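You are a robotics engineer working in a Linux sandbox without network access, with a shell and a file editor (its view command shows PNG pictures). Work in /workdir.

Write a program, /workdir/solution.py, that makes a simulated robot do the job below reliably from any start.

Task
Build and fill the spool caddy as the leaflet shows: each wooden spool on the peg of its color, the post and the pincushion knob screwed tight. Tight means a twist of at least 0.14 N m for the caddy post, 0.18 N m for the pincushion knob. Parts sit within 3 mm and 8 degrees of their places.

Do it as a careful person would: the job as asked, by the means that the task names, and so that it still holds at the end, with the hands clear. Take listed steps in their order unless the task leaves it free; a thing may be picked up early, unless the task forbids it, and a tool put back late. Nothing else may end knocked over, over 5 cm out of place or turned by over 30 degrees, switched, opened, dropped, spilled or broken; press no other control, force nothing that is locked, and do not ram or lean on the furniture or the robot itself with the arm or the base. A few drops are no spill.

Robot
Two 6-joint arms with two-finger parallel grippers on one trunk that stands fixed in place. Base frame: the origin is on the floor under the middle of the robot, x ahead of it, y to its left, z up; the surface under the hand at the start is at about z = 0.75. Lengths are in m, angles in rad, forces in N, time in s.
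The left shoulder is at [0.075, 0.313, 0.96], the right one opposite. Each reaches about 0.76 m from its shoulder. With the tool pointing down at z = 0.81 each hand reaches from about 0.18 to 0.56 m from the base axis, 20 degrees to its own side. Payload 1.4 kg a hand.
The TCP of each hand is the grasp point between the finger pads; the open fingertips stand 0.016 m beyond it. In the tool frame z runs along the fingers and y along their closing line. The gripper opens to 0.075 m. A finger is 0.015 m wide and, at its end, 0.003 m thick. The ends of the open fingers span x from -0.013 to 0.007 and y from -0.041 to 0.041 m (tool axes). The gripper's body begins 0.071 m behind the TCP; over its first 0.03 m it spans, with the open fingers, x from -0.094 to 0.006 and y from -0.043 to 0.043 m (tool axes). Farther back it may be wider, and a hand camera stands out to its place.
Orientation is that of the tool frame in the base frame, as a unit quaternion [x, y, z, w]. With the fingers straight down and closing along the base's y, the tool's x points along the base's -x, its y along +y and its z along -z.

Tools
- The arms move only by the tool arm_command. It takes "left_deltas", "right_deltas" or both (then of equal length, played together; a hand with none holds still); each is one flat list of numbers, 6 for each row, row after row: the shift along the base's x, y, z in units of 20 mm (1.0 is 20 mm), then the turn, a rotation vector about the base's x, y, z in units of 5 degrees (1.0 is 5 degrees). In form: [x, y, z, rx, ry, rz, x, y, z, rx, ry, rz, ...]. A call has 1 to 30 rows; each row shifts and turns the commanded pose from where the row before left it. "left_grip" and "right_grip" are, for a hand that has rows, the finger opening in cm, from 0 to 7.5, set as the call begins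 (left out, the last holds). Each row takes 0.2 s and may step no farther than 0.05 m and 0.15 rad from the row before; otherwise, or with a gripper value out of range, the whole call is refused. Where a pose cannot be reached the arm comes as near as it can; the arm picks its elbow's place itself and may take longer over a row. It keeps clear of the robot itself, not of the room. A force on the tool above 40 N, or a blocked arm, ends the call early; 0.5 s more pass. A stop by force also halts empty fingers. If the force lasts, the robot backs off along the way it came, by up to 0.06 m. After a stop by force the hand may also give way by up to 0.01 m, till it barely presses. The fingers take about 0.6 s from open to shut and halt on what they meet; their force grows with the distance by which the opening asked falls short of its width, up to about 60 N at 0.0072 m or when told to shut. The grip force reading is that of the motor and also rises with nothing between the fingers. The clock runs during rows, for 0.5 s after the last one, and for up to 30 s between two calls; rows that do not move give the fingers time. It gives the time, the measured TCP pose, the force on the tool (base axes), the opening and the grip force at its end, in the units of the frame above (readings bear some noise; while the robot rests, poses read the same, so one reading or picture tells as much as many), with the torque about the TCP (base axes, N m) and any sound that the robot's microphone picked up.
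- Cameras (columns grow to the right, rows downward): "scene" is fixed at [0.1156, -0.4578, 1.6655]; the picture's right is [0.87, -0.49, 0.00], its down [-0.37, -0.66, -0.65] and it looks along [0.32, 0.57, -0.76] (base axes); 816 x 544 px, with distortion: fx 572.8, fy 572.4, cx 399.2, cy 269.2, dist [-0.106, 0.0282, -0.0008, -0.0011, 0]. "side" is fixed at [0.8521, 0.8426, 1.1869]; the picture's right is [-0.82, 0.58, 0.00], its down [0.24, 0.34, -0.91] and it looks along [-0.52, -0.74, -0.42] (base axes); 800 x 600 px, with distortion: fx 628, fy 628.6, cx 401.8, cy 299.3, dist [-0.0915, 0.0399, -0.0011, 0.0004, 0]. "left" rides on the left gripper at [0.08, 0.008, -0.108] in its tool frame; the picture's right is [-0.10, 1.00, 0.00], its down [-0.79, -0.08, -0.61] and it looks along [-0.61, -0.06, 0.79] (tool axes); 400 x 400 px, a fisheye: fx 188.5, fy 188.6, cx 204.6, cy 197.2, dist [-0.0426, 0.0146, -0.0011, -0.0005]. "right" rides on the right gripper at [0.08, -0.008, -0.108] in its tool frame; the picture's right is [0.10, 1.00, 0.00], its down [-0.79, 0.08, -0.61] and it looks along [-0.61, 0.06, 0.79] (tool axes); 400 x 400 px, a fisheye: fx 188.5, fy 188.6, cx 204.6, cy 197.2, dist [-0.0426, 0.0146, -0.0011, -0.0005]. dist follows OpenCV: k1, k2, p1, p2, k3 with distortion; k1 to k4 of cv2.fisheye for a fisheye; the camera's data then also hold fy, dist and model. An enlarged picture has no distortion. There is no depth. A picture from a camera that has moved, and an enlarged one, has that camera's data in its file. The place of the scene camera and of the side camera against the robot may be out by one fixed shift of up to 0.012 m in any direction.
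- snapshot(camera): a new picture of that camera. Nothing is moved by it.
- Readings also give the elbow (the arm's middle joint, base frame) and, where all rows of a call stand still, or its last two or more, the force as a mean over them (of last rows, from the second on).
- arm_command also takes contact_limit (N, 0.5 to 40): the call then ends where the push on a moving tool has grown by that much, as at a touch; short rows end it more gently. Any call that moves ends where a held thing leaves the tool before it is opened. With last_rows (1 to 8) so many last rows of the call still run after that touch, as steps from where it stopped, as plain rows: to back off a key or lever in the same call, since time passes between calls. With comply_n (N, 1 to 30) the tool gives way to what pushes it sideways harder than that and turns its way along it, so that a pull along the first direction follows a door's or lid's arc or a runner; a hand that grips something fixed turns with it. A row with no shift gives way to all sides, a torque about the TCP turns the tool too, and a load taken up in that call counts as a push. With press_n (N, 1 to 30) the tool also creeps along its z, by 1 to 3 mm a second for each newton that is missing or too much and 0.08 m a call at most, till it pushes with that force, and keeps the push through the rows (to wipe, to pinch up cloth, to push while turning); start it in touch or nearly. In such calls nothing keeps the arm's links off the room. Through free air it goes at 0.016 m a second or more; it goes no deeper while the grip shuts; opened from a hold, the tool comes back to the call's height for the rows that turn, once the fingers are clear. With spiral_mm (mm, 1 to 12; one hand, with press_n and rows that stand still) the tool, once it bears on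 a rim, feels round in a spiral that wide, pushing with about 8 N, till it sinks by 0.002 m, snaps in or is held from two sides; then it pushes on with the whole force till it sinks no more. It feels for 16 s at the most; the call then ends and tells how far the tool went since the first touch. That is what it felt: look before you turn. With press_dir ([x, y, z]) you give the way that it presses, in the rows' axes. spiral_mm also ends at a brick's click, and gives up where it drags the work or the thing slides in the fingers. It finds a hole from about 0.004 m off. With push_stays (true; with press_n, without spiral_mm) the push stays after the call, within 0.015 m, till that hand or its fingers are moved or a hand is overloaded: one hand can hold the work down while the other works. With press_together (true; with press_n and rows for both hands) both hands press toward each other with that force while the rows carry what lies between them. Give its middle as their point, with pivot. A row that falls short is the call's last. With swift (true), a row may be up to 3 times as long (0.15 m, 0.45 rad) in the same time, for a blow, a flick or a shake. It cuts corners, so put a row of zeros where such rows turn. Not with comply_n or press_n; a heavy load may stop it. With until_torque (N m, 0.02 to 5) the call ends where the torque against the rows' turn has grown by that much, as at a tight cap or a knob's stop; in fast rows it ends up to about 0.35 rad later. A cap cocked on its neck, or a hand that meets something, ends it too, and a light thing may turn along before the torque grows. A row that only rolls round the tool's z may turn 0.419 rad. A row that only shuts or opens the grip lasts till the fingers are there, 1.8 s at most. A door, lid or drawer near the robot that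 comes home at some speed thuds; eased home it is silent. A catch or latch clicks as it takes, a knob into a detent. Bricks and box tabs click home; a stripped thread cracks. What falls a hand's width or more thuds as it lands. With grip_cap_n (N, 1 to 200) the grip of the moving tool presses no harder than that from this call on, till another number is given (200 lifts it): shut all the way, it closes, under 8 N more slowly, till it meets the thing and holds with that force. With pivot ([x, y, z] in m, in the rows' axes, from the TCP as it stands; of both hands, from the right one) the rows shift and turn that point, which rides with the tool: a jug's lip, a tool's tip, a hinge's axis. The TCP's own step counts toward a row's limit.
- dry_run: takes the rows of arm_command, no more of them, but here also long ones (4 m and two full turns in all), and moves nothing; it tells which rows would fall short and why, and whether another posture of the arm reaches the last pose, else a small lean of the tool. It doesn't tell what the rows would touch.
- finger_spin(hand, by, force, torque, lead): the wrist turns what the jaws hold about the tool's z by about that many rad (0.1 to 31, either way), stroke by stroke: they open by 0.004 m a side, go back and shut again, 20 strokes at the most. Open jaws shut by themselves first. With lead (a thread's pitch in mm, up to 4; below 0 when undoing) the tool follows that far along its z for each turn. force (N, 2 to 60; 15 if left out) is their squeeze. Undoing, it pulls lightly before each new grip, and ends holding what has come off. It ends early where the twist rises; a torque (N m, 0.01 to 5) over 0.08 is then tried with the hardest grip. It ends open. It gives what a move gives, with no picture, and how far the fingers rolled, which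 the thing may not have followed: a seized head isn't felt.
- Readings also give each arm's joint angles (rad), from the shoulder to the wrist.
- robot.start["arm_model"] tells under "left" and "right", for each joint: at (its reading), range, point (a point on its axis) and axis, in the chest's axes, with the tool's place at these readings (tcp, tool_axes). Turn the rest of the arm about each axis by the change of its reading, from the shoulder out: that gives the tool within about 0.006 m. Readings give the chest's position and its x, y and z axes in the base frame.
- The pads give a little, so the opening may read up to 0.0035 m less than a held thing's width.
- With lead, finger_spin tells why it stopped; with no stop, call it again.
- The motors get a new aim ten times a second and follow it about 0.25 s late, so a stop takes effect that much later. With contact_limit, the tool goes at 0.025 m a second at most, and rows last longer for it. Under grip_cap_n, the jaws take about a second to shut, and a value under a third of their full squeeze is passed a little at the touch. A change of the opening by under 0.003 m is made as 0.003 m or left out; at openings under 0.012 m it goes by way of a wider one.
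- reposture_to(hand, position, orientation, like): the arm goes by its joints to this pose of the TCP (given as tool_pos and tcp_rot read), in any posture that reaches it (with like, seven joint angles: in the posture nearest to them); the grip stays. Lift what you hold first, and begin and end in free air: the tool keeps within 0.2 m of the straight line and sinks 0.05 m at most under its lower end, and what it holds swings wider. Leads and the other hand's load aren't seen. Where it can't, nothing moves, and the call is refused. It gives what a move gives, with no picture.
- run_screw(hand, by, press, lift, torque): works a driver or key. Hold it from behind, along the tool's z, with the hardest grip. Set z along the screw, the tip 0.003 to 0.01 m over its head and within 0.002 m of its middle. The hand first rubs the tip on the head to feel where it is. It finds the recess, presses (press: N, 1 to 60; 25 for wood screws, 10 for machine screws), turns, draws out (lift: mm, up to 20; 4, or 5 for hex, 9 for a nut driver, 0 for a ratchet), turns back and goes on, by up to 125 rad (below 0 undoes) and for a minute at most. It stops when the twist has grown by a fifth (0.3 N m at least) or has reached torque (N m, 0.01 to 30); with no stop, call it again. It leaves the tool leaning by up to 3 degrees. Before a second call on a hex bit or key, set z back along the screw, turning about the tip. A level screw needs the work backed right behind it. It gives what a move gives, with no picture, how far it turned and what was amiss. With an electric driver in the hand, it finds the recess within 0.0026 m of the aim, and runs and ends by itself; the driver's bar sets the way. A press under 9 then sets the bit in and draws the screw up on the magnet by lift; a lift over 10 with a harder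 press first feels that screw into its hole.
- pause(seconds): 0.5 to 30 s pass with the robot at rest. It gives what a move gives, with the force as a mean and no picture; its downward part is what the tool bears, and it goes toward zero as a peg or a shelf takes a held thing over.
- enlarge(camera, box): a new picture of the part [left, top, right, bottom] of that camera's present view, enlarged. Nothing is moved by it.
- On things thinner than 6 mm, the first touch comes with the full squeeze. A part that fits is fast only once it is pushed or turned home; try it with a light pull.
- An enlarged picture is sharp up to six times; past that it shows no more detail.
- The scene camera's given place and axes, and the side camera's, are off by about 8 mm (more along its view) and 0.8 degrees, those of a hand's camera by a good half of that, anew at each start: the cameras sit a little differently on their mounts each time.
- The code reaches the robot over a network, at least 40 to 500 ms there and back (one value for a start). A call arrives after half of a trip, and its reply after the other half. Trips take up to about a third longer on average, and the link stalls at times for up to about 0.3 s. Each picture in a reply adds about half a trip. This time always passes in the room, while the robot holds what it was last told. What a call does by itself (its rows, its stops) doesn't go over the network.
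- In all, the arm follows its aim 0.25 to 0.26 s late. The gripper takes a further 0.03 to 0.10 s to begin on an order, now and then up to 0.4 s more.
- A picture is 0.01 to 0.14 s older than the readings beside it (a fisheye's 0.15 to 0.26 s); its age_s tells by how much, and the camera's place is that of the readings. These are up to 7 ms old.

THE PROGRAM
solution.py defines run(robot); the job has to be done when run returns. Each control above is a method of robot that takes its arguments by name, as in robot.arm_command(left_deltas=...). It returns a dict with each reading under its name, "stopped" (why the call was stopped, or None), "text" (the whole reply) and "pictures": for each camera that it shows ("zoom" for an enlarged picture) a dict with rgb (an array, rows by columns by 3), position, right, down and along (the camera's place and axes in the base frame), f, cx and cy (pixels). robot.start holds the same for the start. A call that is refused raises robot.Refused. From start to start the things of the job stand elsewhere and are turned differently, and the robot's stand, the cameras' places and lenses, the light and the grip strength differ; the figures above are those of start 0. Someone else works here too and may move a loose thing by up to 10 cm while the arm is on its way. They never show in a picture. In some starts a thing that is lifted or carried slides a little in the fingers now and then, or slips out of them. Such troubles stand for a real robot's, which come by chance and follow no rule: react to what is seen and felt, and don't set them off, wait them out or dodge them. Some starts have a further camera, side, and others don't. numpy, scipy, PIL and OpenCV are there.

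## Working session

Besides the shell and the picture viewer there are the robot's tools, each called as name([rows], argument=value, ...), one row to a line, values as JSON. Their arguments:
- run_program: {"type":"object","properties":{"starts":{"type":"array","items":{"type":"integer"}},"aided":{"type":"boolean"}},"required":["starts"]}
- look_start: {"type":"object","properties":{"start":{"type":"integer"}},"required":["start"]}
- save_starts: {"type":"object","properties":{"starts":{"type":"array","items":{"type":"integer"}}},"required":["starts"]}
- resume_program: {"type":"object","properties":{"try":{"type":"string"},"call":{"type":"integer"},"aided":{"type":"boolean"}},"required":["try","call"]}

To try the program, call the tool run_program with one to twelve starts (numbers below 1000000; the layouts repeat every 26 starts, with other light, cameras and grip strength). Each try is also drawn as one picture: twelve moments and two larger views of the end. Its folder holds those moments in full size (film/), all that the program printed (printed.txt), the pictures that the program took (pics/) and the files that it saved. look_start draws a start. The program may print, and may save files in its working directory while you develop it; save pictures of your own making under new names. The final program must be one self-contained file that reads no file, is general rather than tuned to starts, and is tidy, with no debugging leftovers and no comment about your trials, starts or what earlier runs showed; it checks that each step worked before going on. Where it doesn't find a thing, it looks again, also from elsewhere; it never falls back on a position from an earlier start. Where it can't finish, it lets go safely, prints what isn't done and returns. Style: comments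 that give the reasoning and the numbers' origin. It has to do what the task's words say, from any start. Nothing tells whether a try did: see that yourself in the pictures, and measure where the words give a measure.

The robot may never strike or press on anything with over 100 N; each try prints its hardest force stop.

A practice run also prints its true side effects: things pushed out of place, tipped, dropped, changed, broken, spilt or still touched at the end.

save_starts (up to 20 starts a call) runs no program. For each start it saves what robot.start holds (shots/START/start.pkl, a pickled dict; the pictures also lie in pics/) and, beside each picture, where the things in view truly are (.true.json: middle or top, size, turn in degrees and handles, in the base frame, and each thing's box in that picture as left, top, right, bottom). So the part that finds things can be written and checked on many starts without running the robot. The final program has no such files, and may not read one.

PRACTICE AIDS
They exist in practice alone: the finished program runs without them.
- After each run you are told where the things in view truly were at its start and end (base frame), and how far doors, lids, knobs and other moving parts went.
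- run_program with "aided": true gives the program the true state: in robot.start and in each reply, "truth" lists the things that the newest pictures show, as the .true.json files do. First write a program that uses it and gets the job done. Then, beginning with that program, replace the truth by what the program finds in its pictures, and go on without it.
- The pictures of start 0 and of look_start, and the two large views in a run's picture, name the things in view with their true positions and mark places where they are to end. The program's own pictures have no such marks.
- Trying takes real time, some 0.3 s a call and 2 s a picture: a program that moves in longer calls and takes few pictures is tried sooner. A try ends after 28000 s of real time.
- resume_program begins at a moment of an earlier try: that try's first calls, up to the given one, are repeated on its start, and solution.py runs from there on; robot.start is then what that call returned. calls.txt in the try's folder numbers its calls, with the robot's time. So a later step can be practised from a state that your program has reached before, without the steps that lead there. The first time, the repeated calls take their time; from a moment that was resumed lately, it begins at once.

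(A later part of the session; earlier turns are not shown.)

View /workdir/v/pics.png

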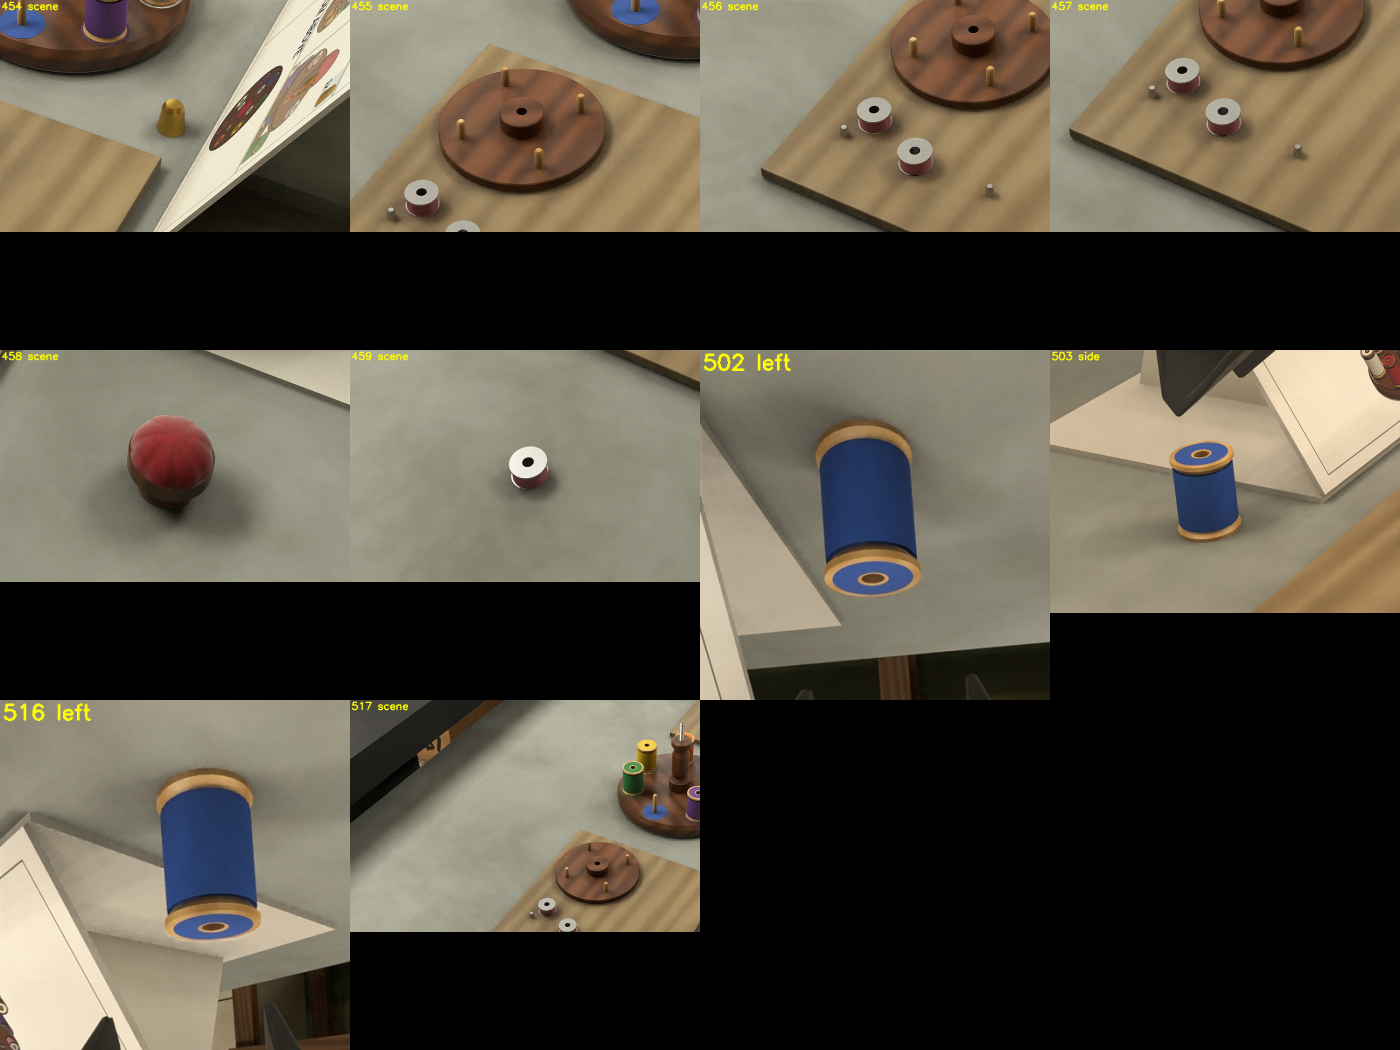

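```bash
cd /workdir; cat rp.py; cat src/30_vision.py; sed -n 1,219p src/35_finding.py
```

```text
# offline replay of a run with its own solution.py (or the present one): from rp import *; S,R=start('018_start4')
import sys,glob,types,builtins,numpy as np,cv2
from replay import *
from mont import mont
def start(run,own=True,until=None):
    path='runs/'+run
    S=types.ModuleType('S'); sys.modules['S']=S
    exec(compile(open(path+'/solution.py' if own else 'solution.py').read(),'solution.py','exec'),S.__dict__)
    return S,Replay(path,until)
def go(S,R,quiet=True):
    if quiet: S.say=lambda *a:None
    try: S.run(R)
    except Ended as e: print(e)
    return S._N.get('job')
def resume(run,state,own=True,until=None):
    """S, R, job at a saved state"""
    import re
    S,R=start(run,own,until)
    R.n=1+int(re.search(r'STATE %s after call (\d+)'%state,open('runs/%s/say.txt'%run).read()).group(1))
    for name,k,r in R.log[:R.n]:
        for t in r.get('truth',[]): R.truth[t['name'] + (str(t['centre']) if 'bobbin' in t['name'] else '')]=t
    S._REPLAY[:]=[R]
    return S,R,S.load_state(R,'runs/%s/state_%s.pkl'%(run,state))

# ---------------------------------------------------------------------------------------------
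# Measuring in pictures: a shape's edges are projected and pulled onto the edges in the picture.
# ---------------------------------------------------------------------------------------------

# Colours as log(red / green) and log(green / blue), which light and shade hardly change. Each finish
# lies near a line from its glossy or pale look to its full one: (one end, other end, scatter).
TINTS = {'white': ((-0.02, 0.0), (0.1, 0.14), 0.05), 'board': ((0.13, 0.17), (0.2, 0.31), 0.04),
         'beech': ((0.2, 0.33), (0.32, 0.53), 0.06), 'walnut': ((0.2, 0.1), (0.43, 0.36), 0.05),
         'red': ((0.85, 0.02), (1.15, 0.04), 0.12), 'cushion': ((0.55, 0.01), (1.0, -0.03), 0.08),
         'pink': ((0.42, -0.13), (0.53, 0.0), 0.07), 'orange': ((0.55, 0.54), (0.68, 0.85), 0.1),
         'yellow': ((0.18, 0.95), (0.27, 1.4), 0.13), 'brass': ((0.2, 0.62), (0.33, 0.95), 0.09),
         'green': ((-0.65, 0.52), (-0.45, 0.45), 0.13), 'blue': ((-0.4, -0.6), (-0.2, -0.4), 0.12),
         'purple': ((0.32, -0.58), (0.37, -0.4), 0.11)}


class View:
    """An enlarged (undistorted) picture and the pose T of the camera that took it."""

    def __init__(self, picture, T):
        self.rgb, self.f, self.T = picture['rgb'], picture['f'], T
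        self.centre = np.array([picture['cx'], picture['cy']])
        self.size = np.array(self.rgb.shape[1::-1])
        self.smooth = cv2.GaussianBlur(self.rgb.astype(np.float32), (0, 0), 0.7)
        self.covered = np.zeros(self.rgb.shape[:2], np.float32)     # 1 where something is in the way
        self.maps = {}

    @cached_property
    def tint(self):
        return -np.diff(np.log(self.smooth + 12), axis=2)       # the 12 keeps grain in the dark from counting

    def likeness(self, finish):
        """For each pixel, from 0 to 1, how well its colour fits this finish."""
        if finish not in self.maps:
            pale, full, scatter = (np.float32(value) for value in TINTS[finish])
            along = np.clip((self.tint - pale) @ (full - pale) / ((full - pale) @ (full - pale)), 0, 1)
            self.maps[finish] = np.exp(-0.5 * (length(self.tint - pale - along[..., None] * (full - pale)) / scatter) ** 2)
        return self.maps[finish]

    def blurred(self, sigma):
        if sigma not in self.maps:
            self.maps[sigma] = cv2.GaussianBlur(self.smooth, (0, 0), sigma)
        return self.maps[sigma]

    @property
    def eye(self):
        return self.T[:3, 3]

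    def project(self, points):
        local = (points - self.eye) @ self.T[:3, :3]
        return self.f * local[..., :2] / np.maximum(local[..., 2:], 0.01) + self.centre

    def scale(self, point):
        """Pixels to the metre at this point."""
        return self.f / max((point - self.eye) @ self.T[:3, 2], 0.01)

    def rays(self, pixels):
        return np.concatenate([(pixels - self.centre) / self.f, np.ones_like(pixels[..., :1])], -1) @ self.T[:3, :3].T

    def on_level(self, pixels, z):
        rays = self.rays(pixels)
        return self.eye + rays * (z - self.eye[2]) / np.minimum(rays[..., 2:], -1e-3)

    def shows(self, pixels):
        inside = ((pixels > 3) & (pixels < self.size - 4)).all(-1)
        return inside & (sample(self.covered, pixels) < 0.5)

    def cover(self, points, margin=2):
        """Marks the convex hull of these points as out of sight."""
        hull = cv2.convexHull(np.clip(self.project(points), -5000, 5000).astype(np.int32))
        cv2.fillConvexPoly(self.covered, hull, 1.0)
        cv2.polylines(self.covered, [hull], True, 1.0, 2 * margin + 1)


def sample(image, pixels):
    """Bilinear samples of a picture at any array of (column, row)."""
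    flat = pixels.reshape(-1, 2).astype(np.float32)
    rows = np.zeros((len(flat) // 1024 + 1, 1024, 2), np.float32)     # remap takes no long rows
    rows.reshape(-1, 2)[:len(flat)] = flat
    values = cv2.remap(image, rows, None, cv2.INTER_LINEAR, borderMode=cv2.BORDER_REPLICATE)
    return values.reshape((-1,) + image.shape[2:])[:len(flat)].reshape(pixels.shape[:-1] + image.shape[2:])


def in_front(eye, points, others):
    """Which points are hidden from eye by one of the (shape, pose) in others."""
    hidden = np.zeros(len(points), bool)
    reach = length(points - eye)
    rays = (points - eye) / reach[:, None]
    for shape, T in others:
        near = ~hidden & (length(np.cross(rays, shape.middle(T) - eye)) < shape.span)
        if near.any():
            hidden[near] = shape.cast((eye - T[:3, 3]) @ T[:3, :3], rays[near] @ T[:3, :3])[0] < reach[near] - 0.6 * MM
    return hidden


def visible_edges(view, shape, T, others=(), spacing=6):
    """Edge points about spacing pixels apart: places, pixels, normals in the picture, weights."""
    eye = (view.eye - T[:3, 3]) @ T[:3, :3]
    points, tangents, weights = shape.edges(eye, spacing * length(eye) / view.f)
    points, tangents = carry(T, points), tangents @ T[:3, :3].T
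    pixels = view.project(points)
    along = unit(view.project(points + 1e-4 * tangents) - pixels)
    seen = view.shows(pixels)
    seen[seen] = ~in_front(view.eye, points[seen], others)
    return points[seen], pixels[seen], (along[:, ::-1] * [-1, 1])[seen], weights[seen]


def edge_offsets(view, pixels, normals, reach):
    """How far along each normal the nearest clear edge lies (pixels), and how clear it is (0 to 1)."""
    steps = np.arange(-reach - 1, reach + 1.01, 0.5)
    across = pixels[:, None] + steps[:, None] * normals[:, None]
    along = (normals[:, ::-1] * [-1, 1])[:, None]
    profile = sum(sample(view.smooth, across + k * along) for k in (-1.5, 0, 1.5)) / 3
    slope = length(profile[:, 2:] - profile[:, :-2])
    before, peak, after, steps = slope[:, :-2], slope[:, 1:-1], slope[:, 2:], steps[2:-2]
    appeal = ((peak >= after) & (peak > before)) * np.minimum(peak, 25) * np.exp(-0.5 * (steps / (0.6 * reach)) ** 2)
    best = np.arange(len(pixels)), appeal.argmax(1)
    before, peak, after = before[best], peak[best], after[best]
    fine = 0.25 * np.clip((before - after) / np.minimum(before - 2 * peak + after, -1e-6), -1, 1)
    # Grain makes slopes of up to 3 grey levels a pixel; from 15 on an edge is beyond doubt.
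    return steps[best[1]] + fine, np.clip((peak - 3) / 12, 0, 1) * (appeal[best] > 0)


def doubt(position, angle):
    """The information matrix of a pose known to about so many m and rad (one figure or three each)."""
    return np.diag(np.r_[np.broadcast_to(position, 3), np.broadcast_to(angle, 3)] ** -2.0)


class Fit:
    """The pose T of one rigid thing that best explains its edges in one or more views.

    sights is a list of (view, shape); prior is what is known about the guess beforehand.
    support is the share of the edges in sight that were found, and seen is their number.
    weakest is that share among the edges that run in the worst direction.
    """

    def __init__(self, sights, guess, prior, others=(), reaches=(10, 6, 4, 2.5, 2)):
        self.T, self.information, self.support, self.weakest, self.seen = guess, prior, 0.0, 0.0, 0.0
        for reach in reaches:
            rows = [self.measure(view, shape, others, reach) for view, shape in sights]
            change, offsets, weights, clear, normals = (np.concatenate(column) for column in zip(*rows))
            self.seen = weights.sum()
            if self.seen < 3:
                return
            back, step = between(self.T, guess), np.zeros(6)
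            for k in range(6):
                # Wrong edges lose their say as the tolerance shrinks. Neighbouring points err
                # together, so each counts as if it were good to one pixel only.
                tolerance = max(0.35, 0.15 * reach, 0.5 * reach * 0.6 ** k)
                say = weights * clear / (1 + ((offsets - change @ step) / tolerance) ** 2)
                self.information = change.T @ (change * say[:, None]) + prior
                step = np.linalg.solve(self.information, change.T @ (say * offsets) + prior @ back)
            self.T = nudged(self.T, step)
        found = weights * clear * (np.abs(offsets - change @ step) < 0.8)
        running = np.cos(heading_of(normals)[:, None] - np.arange(0, 180, 15) * DEG) ** 2
        self.support, self.weakest = found.sum() / self.seen, (found @ running / (weights @ running + 1e-9)).min()

    def measure(self, view, shape, others, reach):
        points, pixels, normals, weights = visible_edges(view, shape, self.T, others)
        offsets, clear = edge_offsets(view, pixels, normals, reach)
        local = (points - view.eye) @ view.T[:3, :3]
        by_shift = np.c_[normals, -(normals * local[:, :2]).sum(1) / local[:, 2]] * view.f / local[:, 2:] @ view.T[:3, :3].T
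        return np.c_[by_shift, np.cross(points - self.T[:3, 3], by_shift)], offsets, weights, clear, normals


def colour_spots(view, shape, T, others=()):
    """Pixels spread over what shows of a shape, listed by the finish that should be seen there."""
    outline = view.project(carry(T, shape.rims))
    pixels = np.stack(grid(*np.linspace(outline.min(0), outline.max(0), 18)[1:-1].T), -1)
    rays = view.rays(pixels)
    depth, face = shape.cast((view.eye - T[:3, 3]) @ T[:3, :3], rays @ T[:3, :3])
    seen = (face >= 0) & view.shows(pixels)
    seen[seen] = ~in_front(view.eye, view.eye + rays[seen] * depth[seen, None], others)
    finish = np.where(seen, shape.finish[face], '')
    return {name: pixels[finish == name] for name in TINTS if name in finish}


def slide(view, shape, T, radius, others=(), stride=None):
    """T moved across the line of sight by up to radius (m), to where edges and colours agree best.

    Also gives that agreement, from 0 to 1. stride is the search's step in pixels.
    """
    scale = view.scale(T[:3, 3])
    stride = stride or max(1.5, round(radius * scale / 7) / 2)
    _, pixels, normals, weights = visible_edges(view, shape, T, others, spacing=max(6, 2 * stride))
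    if not len(pixels):
        return T, 0.0
    count = int(radius * scale / stride) + 1
    moves = np.stack(grid(*[stride * np.arange(-count, count + 1)] * 2), -1)
    moves = moves[length(moves) <= stride * count][:, None]
    blurred = view.blurred(0.8 * stride)
    rise = length(sample(blurred, pixels + moves + stride * normals) - sample(blurred, pixels + moves - stride * normals))
    agreement = np.sqrt(np.minimum(rise / 60, 1)) @ weights / weights.sum()
    spots = colour_spots(view, shape, T, others) if isinstance(shape, Shape) else None
    if spots:
        likeness = np.hstack([sample(view.likeness(finish), at + moves) for finish, at in spots.items()])
        agreement = 0.65 * agreement + 0.35 * likeness.mean(1)
    best = moves[agreement.argmax(), 0]
    return pose(T[:3, :3], T[:3, 3] + view.T[:3, :2] @ best / scale), agreement.max()


# ---------------------------------------------------------------------------------------------
# Finding things in pictures without knowing where they are.
# ---------------------------------------------------------------------------------------------

SURE = 0.2      # a fit that has this much more support than its kind needs is beyond doubt
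HAND_SHADE = 0.35       # the share of a part's edges that the hand's shadow can blot out
LEVEL = doubt((0.01, 0.01, 0.002), (0.005, 0.005, 0.05))      # what is known of a thing that stands on the table


def level_map(view, image, centre, count, cell, z):
    """A picture laid flat on the level z, count cells each way from centre: places, values, in sight."""
    steps = np.arange(-count, count + 1) * cell
    places = np.stack(np.meshgrid(centre[0] + steps, centre[1] + steps, [z], indexing='ij'), -1)[:, :, 0]
    pixels = view.project(places)
    shown = view.shows(pixels)
    return places, sample(image, pixels) * shown, shown


def ring_of_colours(view, near, radius, z):
    """The base's rough pose within radius of near, by the ring of colours on the level z, or None."""
    cell, rim = 4 * MM, 17      # the ring's radius is 17 cells
    count, discs = int(radius / cell), {}
    for colour in PEG_COLOURS[:-1]:
        places, patch, _ = level_map(view, view.likeness(colour), near, count + rim, cell, z)
        # A disc is a round patch with none of its colour around it.
        discs[colour] = cv2.GaussianBlur(patch, (0, 0), 2.0) - cv2.GaussianBlur(patch, (0, 0), 6.0)
    most, T = 0.5, None
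    for yaw in np.arange(0, 360, 6) * DEG:
        votes = 0
        for colour, disc in discs.items():
            i, j = rim + np.round(turn(2, yaw)[:2, :2] @ PEGS[colour] * MM / cell).astype(int)
            votes = votes + np.minimum(disc[i:i + 2 * count + 1, j:j + 2 * count + 1], 0.3)
        i, j = np.unravel_index(votes.argmax(), votes.shape)
        if votes[i, j] > most:
            most, T = votes[i, j], shift(*places[i + rim, j + rim, :2], TABLE) @ turn(2, yaw)
    return T


def find_base(view, near, radius):
    """The fit of the empty base within radius of near, or None. The camera's pose may be degrees off."""
    T = ring_of_colours(view, near, radius, TABLE + 0.02)
    if T is None:
        return None
    # The middles of the discs bring the tilt near enough for the edges to take over.
    seen = []
    for colour in PEG_COLOURS[:-1]:
        peg = np.r_[PEGS[colour] * MM, 0.02]
        places, patch, _ = level_map(view, view.likeness(colour), carry(T, peg[None])[0], 12, 2 * MM, TABLE + 0.02)
        if (patch > 0.2).sum() > 100:       # half a disc
            seen.append((peg, view.project(places[patch > 0.2].mean(0))))
    if len(seen) >= 3:
        pegs, middles = map(np.array, zip(*seen))
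        scatter = 1.5 * MM * view.scale(T[:3, 3])

        def misfit(step):
            return np.r_[(view.project(carry(nudged(T, step), pegs)) - middles).ravel() / scatter, step / np.repeat([0.02, 0.07], 3)]
        T = nudged(T, least_squares(misfit, np.zeros(6), loss='soft_l1', x_scale=0.01).x)
    fit = Fit([(view, BASE)], T, doubt(0.02, 0.1), reaches=(10, 8, 6, 4, 3, 2, 2))
    return fit if fit.support > 0.4 else None


def find_leaflet(views, base):
    """The pose of the leaflet's foot. It stands behind the base and is paler than what is around it."""
    yaw, behind, aside = grid(heading_of(base[:3, 3]) + np.arange(-90, 91, 3) * DEG, np.arange(0.08, 0.22, 0.01), np.arange(-0.12, 0.121, 0.01))
    poses = shift(*base[:3, 3]) @ turn(2, yaw) @ shift(behind, aside)
    points, tangents, _ = LEAFLET.edges(None, 0.03)
    outward = np.cross(SHEET[:3, 2], tangents)
    paler, facing = 0, []
    for view in views:
        # Its back is no paler than the table, and edge on it shows nothing.
        facing.append(unit(carry(inverse(poses @ SHEET), view.eye[None])[:, 0])[:, 2] > 0.25)
        inside, outside = (view.project(carry(poses, points + side * 0.01 * outward)) for side in (-1, 1))
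        pale = view.blurred(1.0).min(2)
        rise = np.clip(sample(pale, inside) - sample(pale, outside), -30, 30) * view.shows(inside) * view.shows(outside)
        paler = paler + rise.mean(1) * facing[-1]
    fits = []
    while len(fits) < 25 and paler.max() > 0:
        guess = poses[paler.argmax()]
        sights = [(view, LEAFLET) for view, front in zip(views, facing) if front[paler.argmax()]]
        fits.append(Fit(sights, guess, LEVEL, reaches=(8, 6, 4, 3, 2)))
        paler[length(carry(poses, points) - carry(guess, points)).mean(1) < 0.03] = 0
    fit = max(fits, key=lambda fit: fit.support ** 2 * fit.seen, default=None)
    return on_table(fit.T) if fit and fit.support > 0.55 else None


def find_boards(views, base):
    """The boards around the base, as (pose, half side): squares of their wood's colour."""
    cell, count = 4 * MM, 140
    maps = [level_map(view, view.likeness('board'), base[:3, 3], count, cell, TABLE + BOARD_HEIGHT) for view in views]
    places, wood = maps[0][0], np.float32(sum(m[1] for m in maps) / np.maximum(sum(m[2] for m in maps), 1))
    halves, yaws = grid(BOARD_HALVES, np.arange(0, 90, 3) * DEG)
    offsets = np.stack(np.mgrid[-40:41, -40:41], -1) * cell
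    squares = [np.abs(offsets @ turn(2, yaw)[:2, :2]).max(2) / half for half, yaw in zip(halves, yaws)]
    fill = np.array([cv2.filter2D(wood, -1, (s < 1) / (s < 1).sum() - (abs(s - 1.1) < 0.1) / (abs(s - 1.1) < 0.1).sum()) for s in squares])
    fill[:, (places[..., 0] < 0.25) | (np.abs(places[..., 1]) > 0.62)] = 0      # beyond the table, wood is furniture
    boards = []
    while fill.max() > 0.2:
        k, i, j = np.unravel_index(fill.argmax(), fill.shape)
        guess = shift(*places[i, j, :2], TABLE) @ turn(2, yaws[k])
        fits = [(Fit([(view, Outline(SQUARE * half + BOARD_HEIGHT * UP)) for view in views], guess, LEVEL, reaches=(8, 5, 3, 2)), half)
                for half in BOARD_HALVES]
        fit, half = max(fits, key=lambda trial: trial[0].support)
        boards.append((on_table(fit.T), half))
        fill[:, length(places - places[i, j]) < 1.8 * half] = 0
    return boards


def peaks(places, heights, lowest, apart, count):
    """Up to count summits of a map, the highest first, as (height, place)."""
    found = []
    while len(found) < count and heights.max() > lowest:
        found.append((heights.max(), places.reshape(-1, 3)[heights.argmax()]))
        heights = heights * (length(places - found[-1][1]) > apart)
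    return found


def white_labels(view, centre, radius):
    """Sightings of the white spool standing. Its side is as grey as the table, but its top is a pale ring round a dark bore."""
    cell = 1.5 * MM
    places, pale, shown = level_map(view, np.log(view.smooth.min(2) + 12), centre, int(radius / cell), cell, centre[2] + 0.045)
    pale, around = cv2.GaussianBlur(pale, (0, 0), 0.8), np.arange(8) * np.pi / 4
    label, outside = (np.sort([np.roll(pale, (round(r * np.cos(a)), round(r * np.sin(a))), (0, 1)) for a in around], 0)
                      for r in (8.5 * MM / cell, 16.5 * MM / cell))
    rings = (label[1] - np.maximum(pale, outside[5])) * cv2.erode(np.float32(shown), np.ones((15, 15)))
    return [(1 + clearness, place - 0.02 * UP) for clearness, place in peaks(places, rings, 0.1, 0.03, 2)]


def sightings(view, kind, centre, radius):
    """Where within radius of centre a part of this kind may be: patches of its colour, as (clearness, place)."""
    likeness, found, surround = view.likeness(kind.colour), [], 0.7
    if kind.colour == 'white':
        # The table is of the same tint, but darker.
        pale = view.rgb.min(2)
        around = cv2.medianBlur(pale, 2 * min(int(0.04 * view.scale(centre)), 60) + 1)
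        likeness = likeness * np.float32(np.clip((pale / (around + 1.0) - 1.08) / 0.12, 0, 1))
        found, surround = white_labels(view, centre, radius), 1.0
    cell = 1.5 * MM
    places, likeness, _ = level_map(view, likeness, centre, int(radius / cell), cell, centre[2] + 0.018)
    size = 0.6 * kind.shape.radius / cell
    patches = cv2.GaussianBlur(likeness, (0, 0), size) - surround * cv2.GaussianBlur(likeness, (0, 0), 2.5 * size)
    return found + peaks(places, patches, 0.05, 2 * kind.shape.span, 3)


def coloured(view, shape, T, finishes, others=()):
    """Whether these finishes show where the shape at T should have them."""
    spots = colour_spots(view, shape, T, others)
    likeness = np.hstack([[]] + [sample(view.likeness(finish), spots[finish]) for finish in finishes if finish in spots])
    return len(likeness) > 5 and likeness.mean() > 0.3


def rimmed(view, shape, T, others):
    """Whether the white spool's rims are yellower than its thread. Paper and table have its tint, but no such rims."""
    spots = colour_spots(view, shape, T, others)
    yellowness = [np.median(sample(view.tint, spots[finish])[:, 1]) for finish in ('beech', 'white') if finish in spots]
    return len(yellowness) == 2 and yellowness[0] > yellowness[1] + 0.06


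def refit(view, kind, T, radius, others=(), shade=0.0):
    """The fit of a part that is known to within radius, or None. shade is the share of its edges that may be too dark."""
    T, _ = slide(view, kind.shape, T, radius, others)
    fit = Fit([(view, kind.shape)], T, doubt(0.006, 0.1), others)
    # Seen side on, all rims of a spool's end fall on one line, and any straight edge would pass for them.
    edged = fit.seen > 15 and fit.support > (1 - shade) * kind.support and (shade or fit.weakest > 0.5 * kind.support)
    if edged and coloured(view, kind.shape, fit.T, [kind.colour], others):
        return fit if shade or kind.colour != 'white' or rimmed(view, kind.shape, fit.T, others) else None
    return None


def best_fit(*fits):
    return max(filter(None, fits), key=lambda fit: fit.support, default=None)


def recognise(view, kind, near, radius, others=()):
    """The fit of a part that stands, lies or leans with its middle within radius of near, or None."""
    shape = kind.shape

    def tried(middle, heading, tilt, radius):
        T, agreement = slide(view, shape, shape.placed(middle, heading, tilt), radius, others, stride=4)
        return agreement, shape.middle(T), heading, tilt

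    def best(trials):
        return max(trials, key=lambda trial: trial[0])

    # Headings are so fine that a part's ends are at most 4 mm from where they are tried.
    step = min(8 * MM / shape.span, 30 * DEG)
    headings = np.arange(0, np.pi / 2, step) if kind is TIER_KIND else [0.0]
    fit = refit(view, kind, shape.placed(*best(tried(near, heading, 0, radius) for heading in headings)[1:]), 2 * MM, others)
    if fit and fit.support > kind.support + SURE or kind is TIER_KIND:
        return fit
    fits = [fit]
    for tilt in (30, 60, 90) if kind.either_end else (90,) if kind is POST_KIND else (45, 85, 125):
        # Opposite leanings look much alike, so both halves of the compass are followed up.
        for half in (0, np.pi):
            trial = best(tried(near, half + heading, tilt * DEG, radius) for heading in np.arange(0, np.pi, step))
            for size in step * np.array([0.5, 0.4, 0.2]):
                trial = best(tried(trial[1], trial[2] + i * size, trial[3] + j * size, 3 * MM) for i, j in zip(*grid((0, -1, 1), (0, -1, 1))))
            fits.append(refit(view, kind, shape.placed(*trial[1:]), 2 * MM, others))
    return best_fit(*fits)


def refit_held(view, kind, T, tool, others=()):
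    """The fit of a held part, or None. It may have slid in the fingers, or swung about the line between them."""
    fits = [refit(view, kind, T, 5 * MM, others, HAND_SHADE)]
    if not fits[0] or fits[0].support < kind.support + 0.15:
        swung = tool @ PAD @ turn(1, np.arange(-90, 91, 7.5) * DEG) @ inverse(tool @ PAD) @ T
        T, _ = max((slide(view, kind.shape, T, 0.012, others, stride=3) for T in swung), key=lambda trial: trial[1])
        fits.append(refit(view, kind, T, 2 * MM, others, HAND_SHADE))
    return best_fit(*fits)


def register(view, shape, T, radius, others=()):
    """Corrects the view's pose so that it shows the shape at T. Gives that correction, or None if it is not there."""
    before = view.T
    view.T = T @ inverse(slide(view, shape, T, radius, others)[0]) @ view.T
    fit = Fit([(view, shape)], T, doubt(0.005, (0.012, 0.012, 0.03)), others)
    view.T = T @ inverse(fit.T) @ view.T
    return view.T @ inverse(before) if fit.support > 0.35 and fit.seen > 50 else None
```

```bash
cd /workdir; ls; wc -l src/*.py; cat src/50_rig.py
```

```text
a.txt
arr.pkl
bak
build.py
cal.pkl
cal2.pkl
cal3.pkl
cal4.pkl
cmds.py
colours.pkl
colours.py
dev
dump.py
e1.py
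e2.py
e3.py
e4.py
e5.py
edit.py
ev.py
exp
f1.txt
f2.txt
fake.py
fingcal.py
fk.txt
hunt.pkl
jogs.pkl
l1.txt
l2.txt
lab.py
lab2.py
lay.py
leaf.py
leaf2.py
lf
lib.py
mont.py
partcal.py
partcal2.py
partobs.pkl
pics
pics.py
pk.py
pk2.py
rec
replay.py
rp.py
runs
seat.pkl
shapecal.py
shapefit.py
shifts.pkl
shots
show.py
solution.py
src
start0
state_cal4.pkl
stiff.py
sy
t1.py
t10.py
t11.py
t12.py
t13.py
t13a.txt
t13b.txt
t14.py
t15.py
t16.py
t17.py
t18.py
t19.py
t2.py
t20.py
t21.py
t22.py
t23.py
t24.py
t25.py
t26.py
t27.py
t28.py
t29.py
t3.py
t30.py
t31.py
t32.py
t33.py
t34.py
t35.py
t36.py
t37.py
t38.py
t39.py
t4.py
t40.py
t41.py
t42.py
t43.py
t44.py
t45.py
t46.py
t47.py
t48.py
t49.py
t5.py
t50.py
t51.py
t52.py
t53.py
t54.py
t55.py
t56.py
t57.py
t58.py
t59.py
t6.py
t60.py
t61.py
t62.py
t63.py
t64.py
t65.py
t66.py
t67.py
t68.py
t69.py
t7.py
t70.py
t71.py
t72.py
t73.py
t74.py
t75.py
t76.py
t8.py
t9.py
v
views.py
wh
wh_res.pkl
wh_rows.pkl
   123 src/10_geometry.py
   207 src/20_shapes.py
   199 src/30_vision.py
   219 src/35_finding.py
   266 src/40_arm.py
    41 src/45_calibration.py
   139 src/50_rig.py
   183 src/55_world.py
   348 src/60_planning.py
   304 src/65_lookout.py
   396 src/70_job.py
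  2425 total


# ---------------------------------------------------------------------------------------------
# The robot as a whole: moving and taking pictures.
# ---------------------------------------------------------------------------------------------

def raw_pixels(lens, slopes):
    """Where rays with these slopes (x/z, y/z) fall in a camera's own, distorted picture."""
    r = np.maximum(length(slopes), 1e-9)[:, None]
    k = lens.get('dist', np.zeros(2))
    angle = np.arctan(r) if lens.get('model') == 'fisheye' else np.minimum(r, 1.2)
    return slopes / r * angle * (1 + k[0] * angle ** 2 + k[1] * angle ** 4) * lens['f'] + [lens['cx'], lens['cy']]


class Rig:
    def __init__(self, robot):
        self.robot = robot
        self.arms = [Arm(name, robot.start) for name in ('left', 'right')]
        self.lenses = robot.start['pictures']
        self.fixed = {name: camera_pose(lens) for name, lens in self.lenses.items() if name in ('scene', 'side')}
        self.cameras = [name for name in ('scene', 'left', 'right', 'side') if name in self.lenses]

    def call(self, tool, **arguments):
        try:
            reply = getattr(self.robot, tool)(**arguments)
        except self.robot.Refused as refusal:
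            raise Trouble(f'{tool} was refused: {refusal}') from refusal
        for arm in self.arms:
            arm.note(reply)
        return reply

    def send(self, arm, commands, grip=None):
        rows = arm.rows(commands)
        if grip is not None:
            arm.grip = float(np.clip(grip, 0, WIDEST))
        for part in np.array_split(rows, (len(rows) + 29) // 30):
            order = {arm.name + '_deltas': part.ravel().tolist()}
            if grip is not None:
                order[arm.name + '_grip'], grip = 100 * arm.grip, None
            reply = self.call('arm_command', **order)
            if reply['stopped'] or 'out of reach' in reply['text']:
                self.regain(arm)
                if reply['stopped'] or np.abs(rows).max() > 0.05:       # an arm that was only to stay put is still in its place
                    raise Trouble(f"the {arm.name} arm was stopped: {reply['stopped'] or 'it cannot go on that way'}")

    def move(self, arm, goals=None, grip=None, settle=2):
        """Runs the arm through these goals and rests for settle rows; grip is the opening (m) from the start on."""
        commands = arm.led(arm.paced([arm.goal] if goals is None else goals))
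        self.send(arm, commands + commands[-1:] * settle, grip)

    def jog(self, arm, change, rows=1, free=False):
        """Moves only the joints that are to change. All are left at ease, so that friction holds them.

        Friction and load differ with arm and posture, so a jog through free air corrects the lead for the next.
        """
        way = np.sign(change)
        goal = arm.q + change + (way - arm.way) * np.abs(way) * PLAY
        pushes = np.linspace(goal - change, goal, rows + 1)[1:] + lead(goal, way) + arm.bias + way * arm.stiction
        self.fumble(arm, [*pushes, pushes[-1], pushes[-1], goal + lead(goal, 0) + arm.bias])
        if free:
            short = np.clip(goal - arm.q, -0.012, 0.012) * np.abs(way)
            arm.bias = np.clip(arm.bias + 0.22 * short, -0.012, 0.012)
            arm.stiction = np.clip(arm.stiction + 0.13 * short * way, -0.004, 0.006)

    def wiggle(self, arm, point, force):
        """Presses straight down at a riding point, while a side push of a third of that goes once round.

        A bore that friction holds on its peg's chamfer, or jams lower down, slides home under this.
        """
        around = heading_of(arm.mount - point) + np.arange(8) // 2 * np.pi / 2
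        pushes = force * np.r_[[-UP], 0.37 * np.c_[np.cos(around), np.sin(around), 0 * around] - UP, [-UP, -UP]]
        sinking = lead(arm.q, np.array([0, 1, 1, 0.5, 0, 0]))
        self.fumble(arm, [arm.pushing(arm.q, point, push) + sinking for push in pushes])
        self.jog(arm, np.zeros(6))

    def fumble(self, arm, commands):
        """Sends commands that move the joints so little that only the readings tell how the gears then bear."""
        before = arm.q
        self.send(arm, commands)
        arm.way = np.clip(arm.way + (arm.q - before) / PLAY, -1, 1)
        arm.goal = arm.now

    def regain(self, arm):
        """Rows count from the last command, which is in doubt after a stop; so give a known one, within the joints' ranges."""
        arm.goal, arm.told = arm.now, arm.read(arm.q)
        for lift in 0.005, 0.03:
            with suppress(Trouble):
                T = shift(z=lift) @ arm.read(arm.within(arm.q))
                self.call('reposture_to', hand=arm.name, position=T[:3, 3].tolist(), orientation=Rotation.from_matrix(T[:3, :3]).as_quat().tolist())
                arm.goal, arm.told = arm.now, T
                return

    def arrive(self, arm, q, before=(), grip=None):
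        """Goes through the goals in before and comes to rest at q, by the lead-in. A stretched arm takes 2 s to calm down."""
        via = q + LEAD_IN
        goals = [*before, *arm.sweep(via, before[-1] if len(before) else None), via, *np.linspace(via, q, 4)[1:]]
        self.move(arm, goals, grip, settle=10 if q[2] < JOINT_LOW[2] + 0.15 else 2)

    def cameras_from(self, arm):
        """All cameras, this arm's first."""
        return sorted(self.cameras, key=lambda name: name != arm.name)

    def camera(self, name):
        return self.fixed[name] if name in self.fixed else next(arm.tool @ arm.camera for arm in self.arms if arm.name == name)

    def enlarge(self, name, T, points):
        """An enlarged picture that holds these points, from the camera now at T."""
        local = carry(inverse(T), points)
        slopes = np.clip(local[:, :2] / np.maximum(local[:, 2:], 0.02), -1.3, 1.3)
        (x0, y0), (x1, y1) = slopes.min(0), slopes.max(0)
        corners = raw_pixels(self.lenses[name], np.array([(x0, y0), (x0, y1), (x1, y0), (x1, y1)]))
        size = np.array(self.lenses[name]['rgb'].shape[1::-1])
        low = np.clip([corners[:2, 0].max(), corners[::2, 1].max()], 0, size)
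        high = np.clip([corners[2:, 0].min(), corners[1::2, 1].min()], 0, size)
        half = np.maximum(high - low, size / 5.5) / 2       # past six times a picture only gets blurred
        middle = np.clip((low + high) / 2, half, size - half)
        box = [int(round(edge)) for edge in np.r_[middle - half, middle + half]]
        return self.robot.enlarge(camera=name, box=box)['pictures']['zoom']

    def look(self, name, points):
        """An enlarged view of these points."""
        picture = self.enlarge(name, self.camera(name), points)
        for arm in self.arms:
            if arm.name == name:
                # The picture's pose is a finer and later reading of the joints than the last reply.
                arm.q = joints_for(camera_pose(picture) @ inverse(arm.camera_read), arm.mount)
        return self.masked(name, picture, points.mean(0))

    def masked(self, name, picture, point):
        """A view from the camera as it now stands, with the arms masked where they are in front of point."""
        view = View(picture, self.camera(name))
        for arm in self.arms:
            for piece in arm.hulls()[:2] if arm.name == name else arm.hulls():
                depths = (piece - view.eye) @ view.T[:3, 2]
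                if arm.name == name:
                    view.cover(piece, 3)
                elif depths.min() > 0.02 and length(piece - view.eye).min() < length(point - view.eye):
                    view.cover(piece, int(2 * MM * view.scale(point)) + 1)
        return view
```

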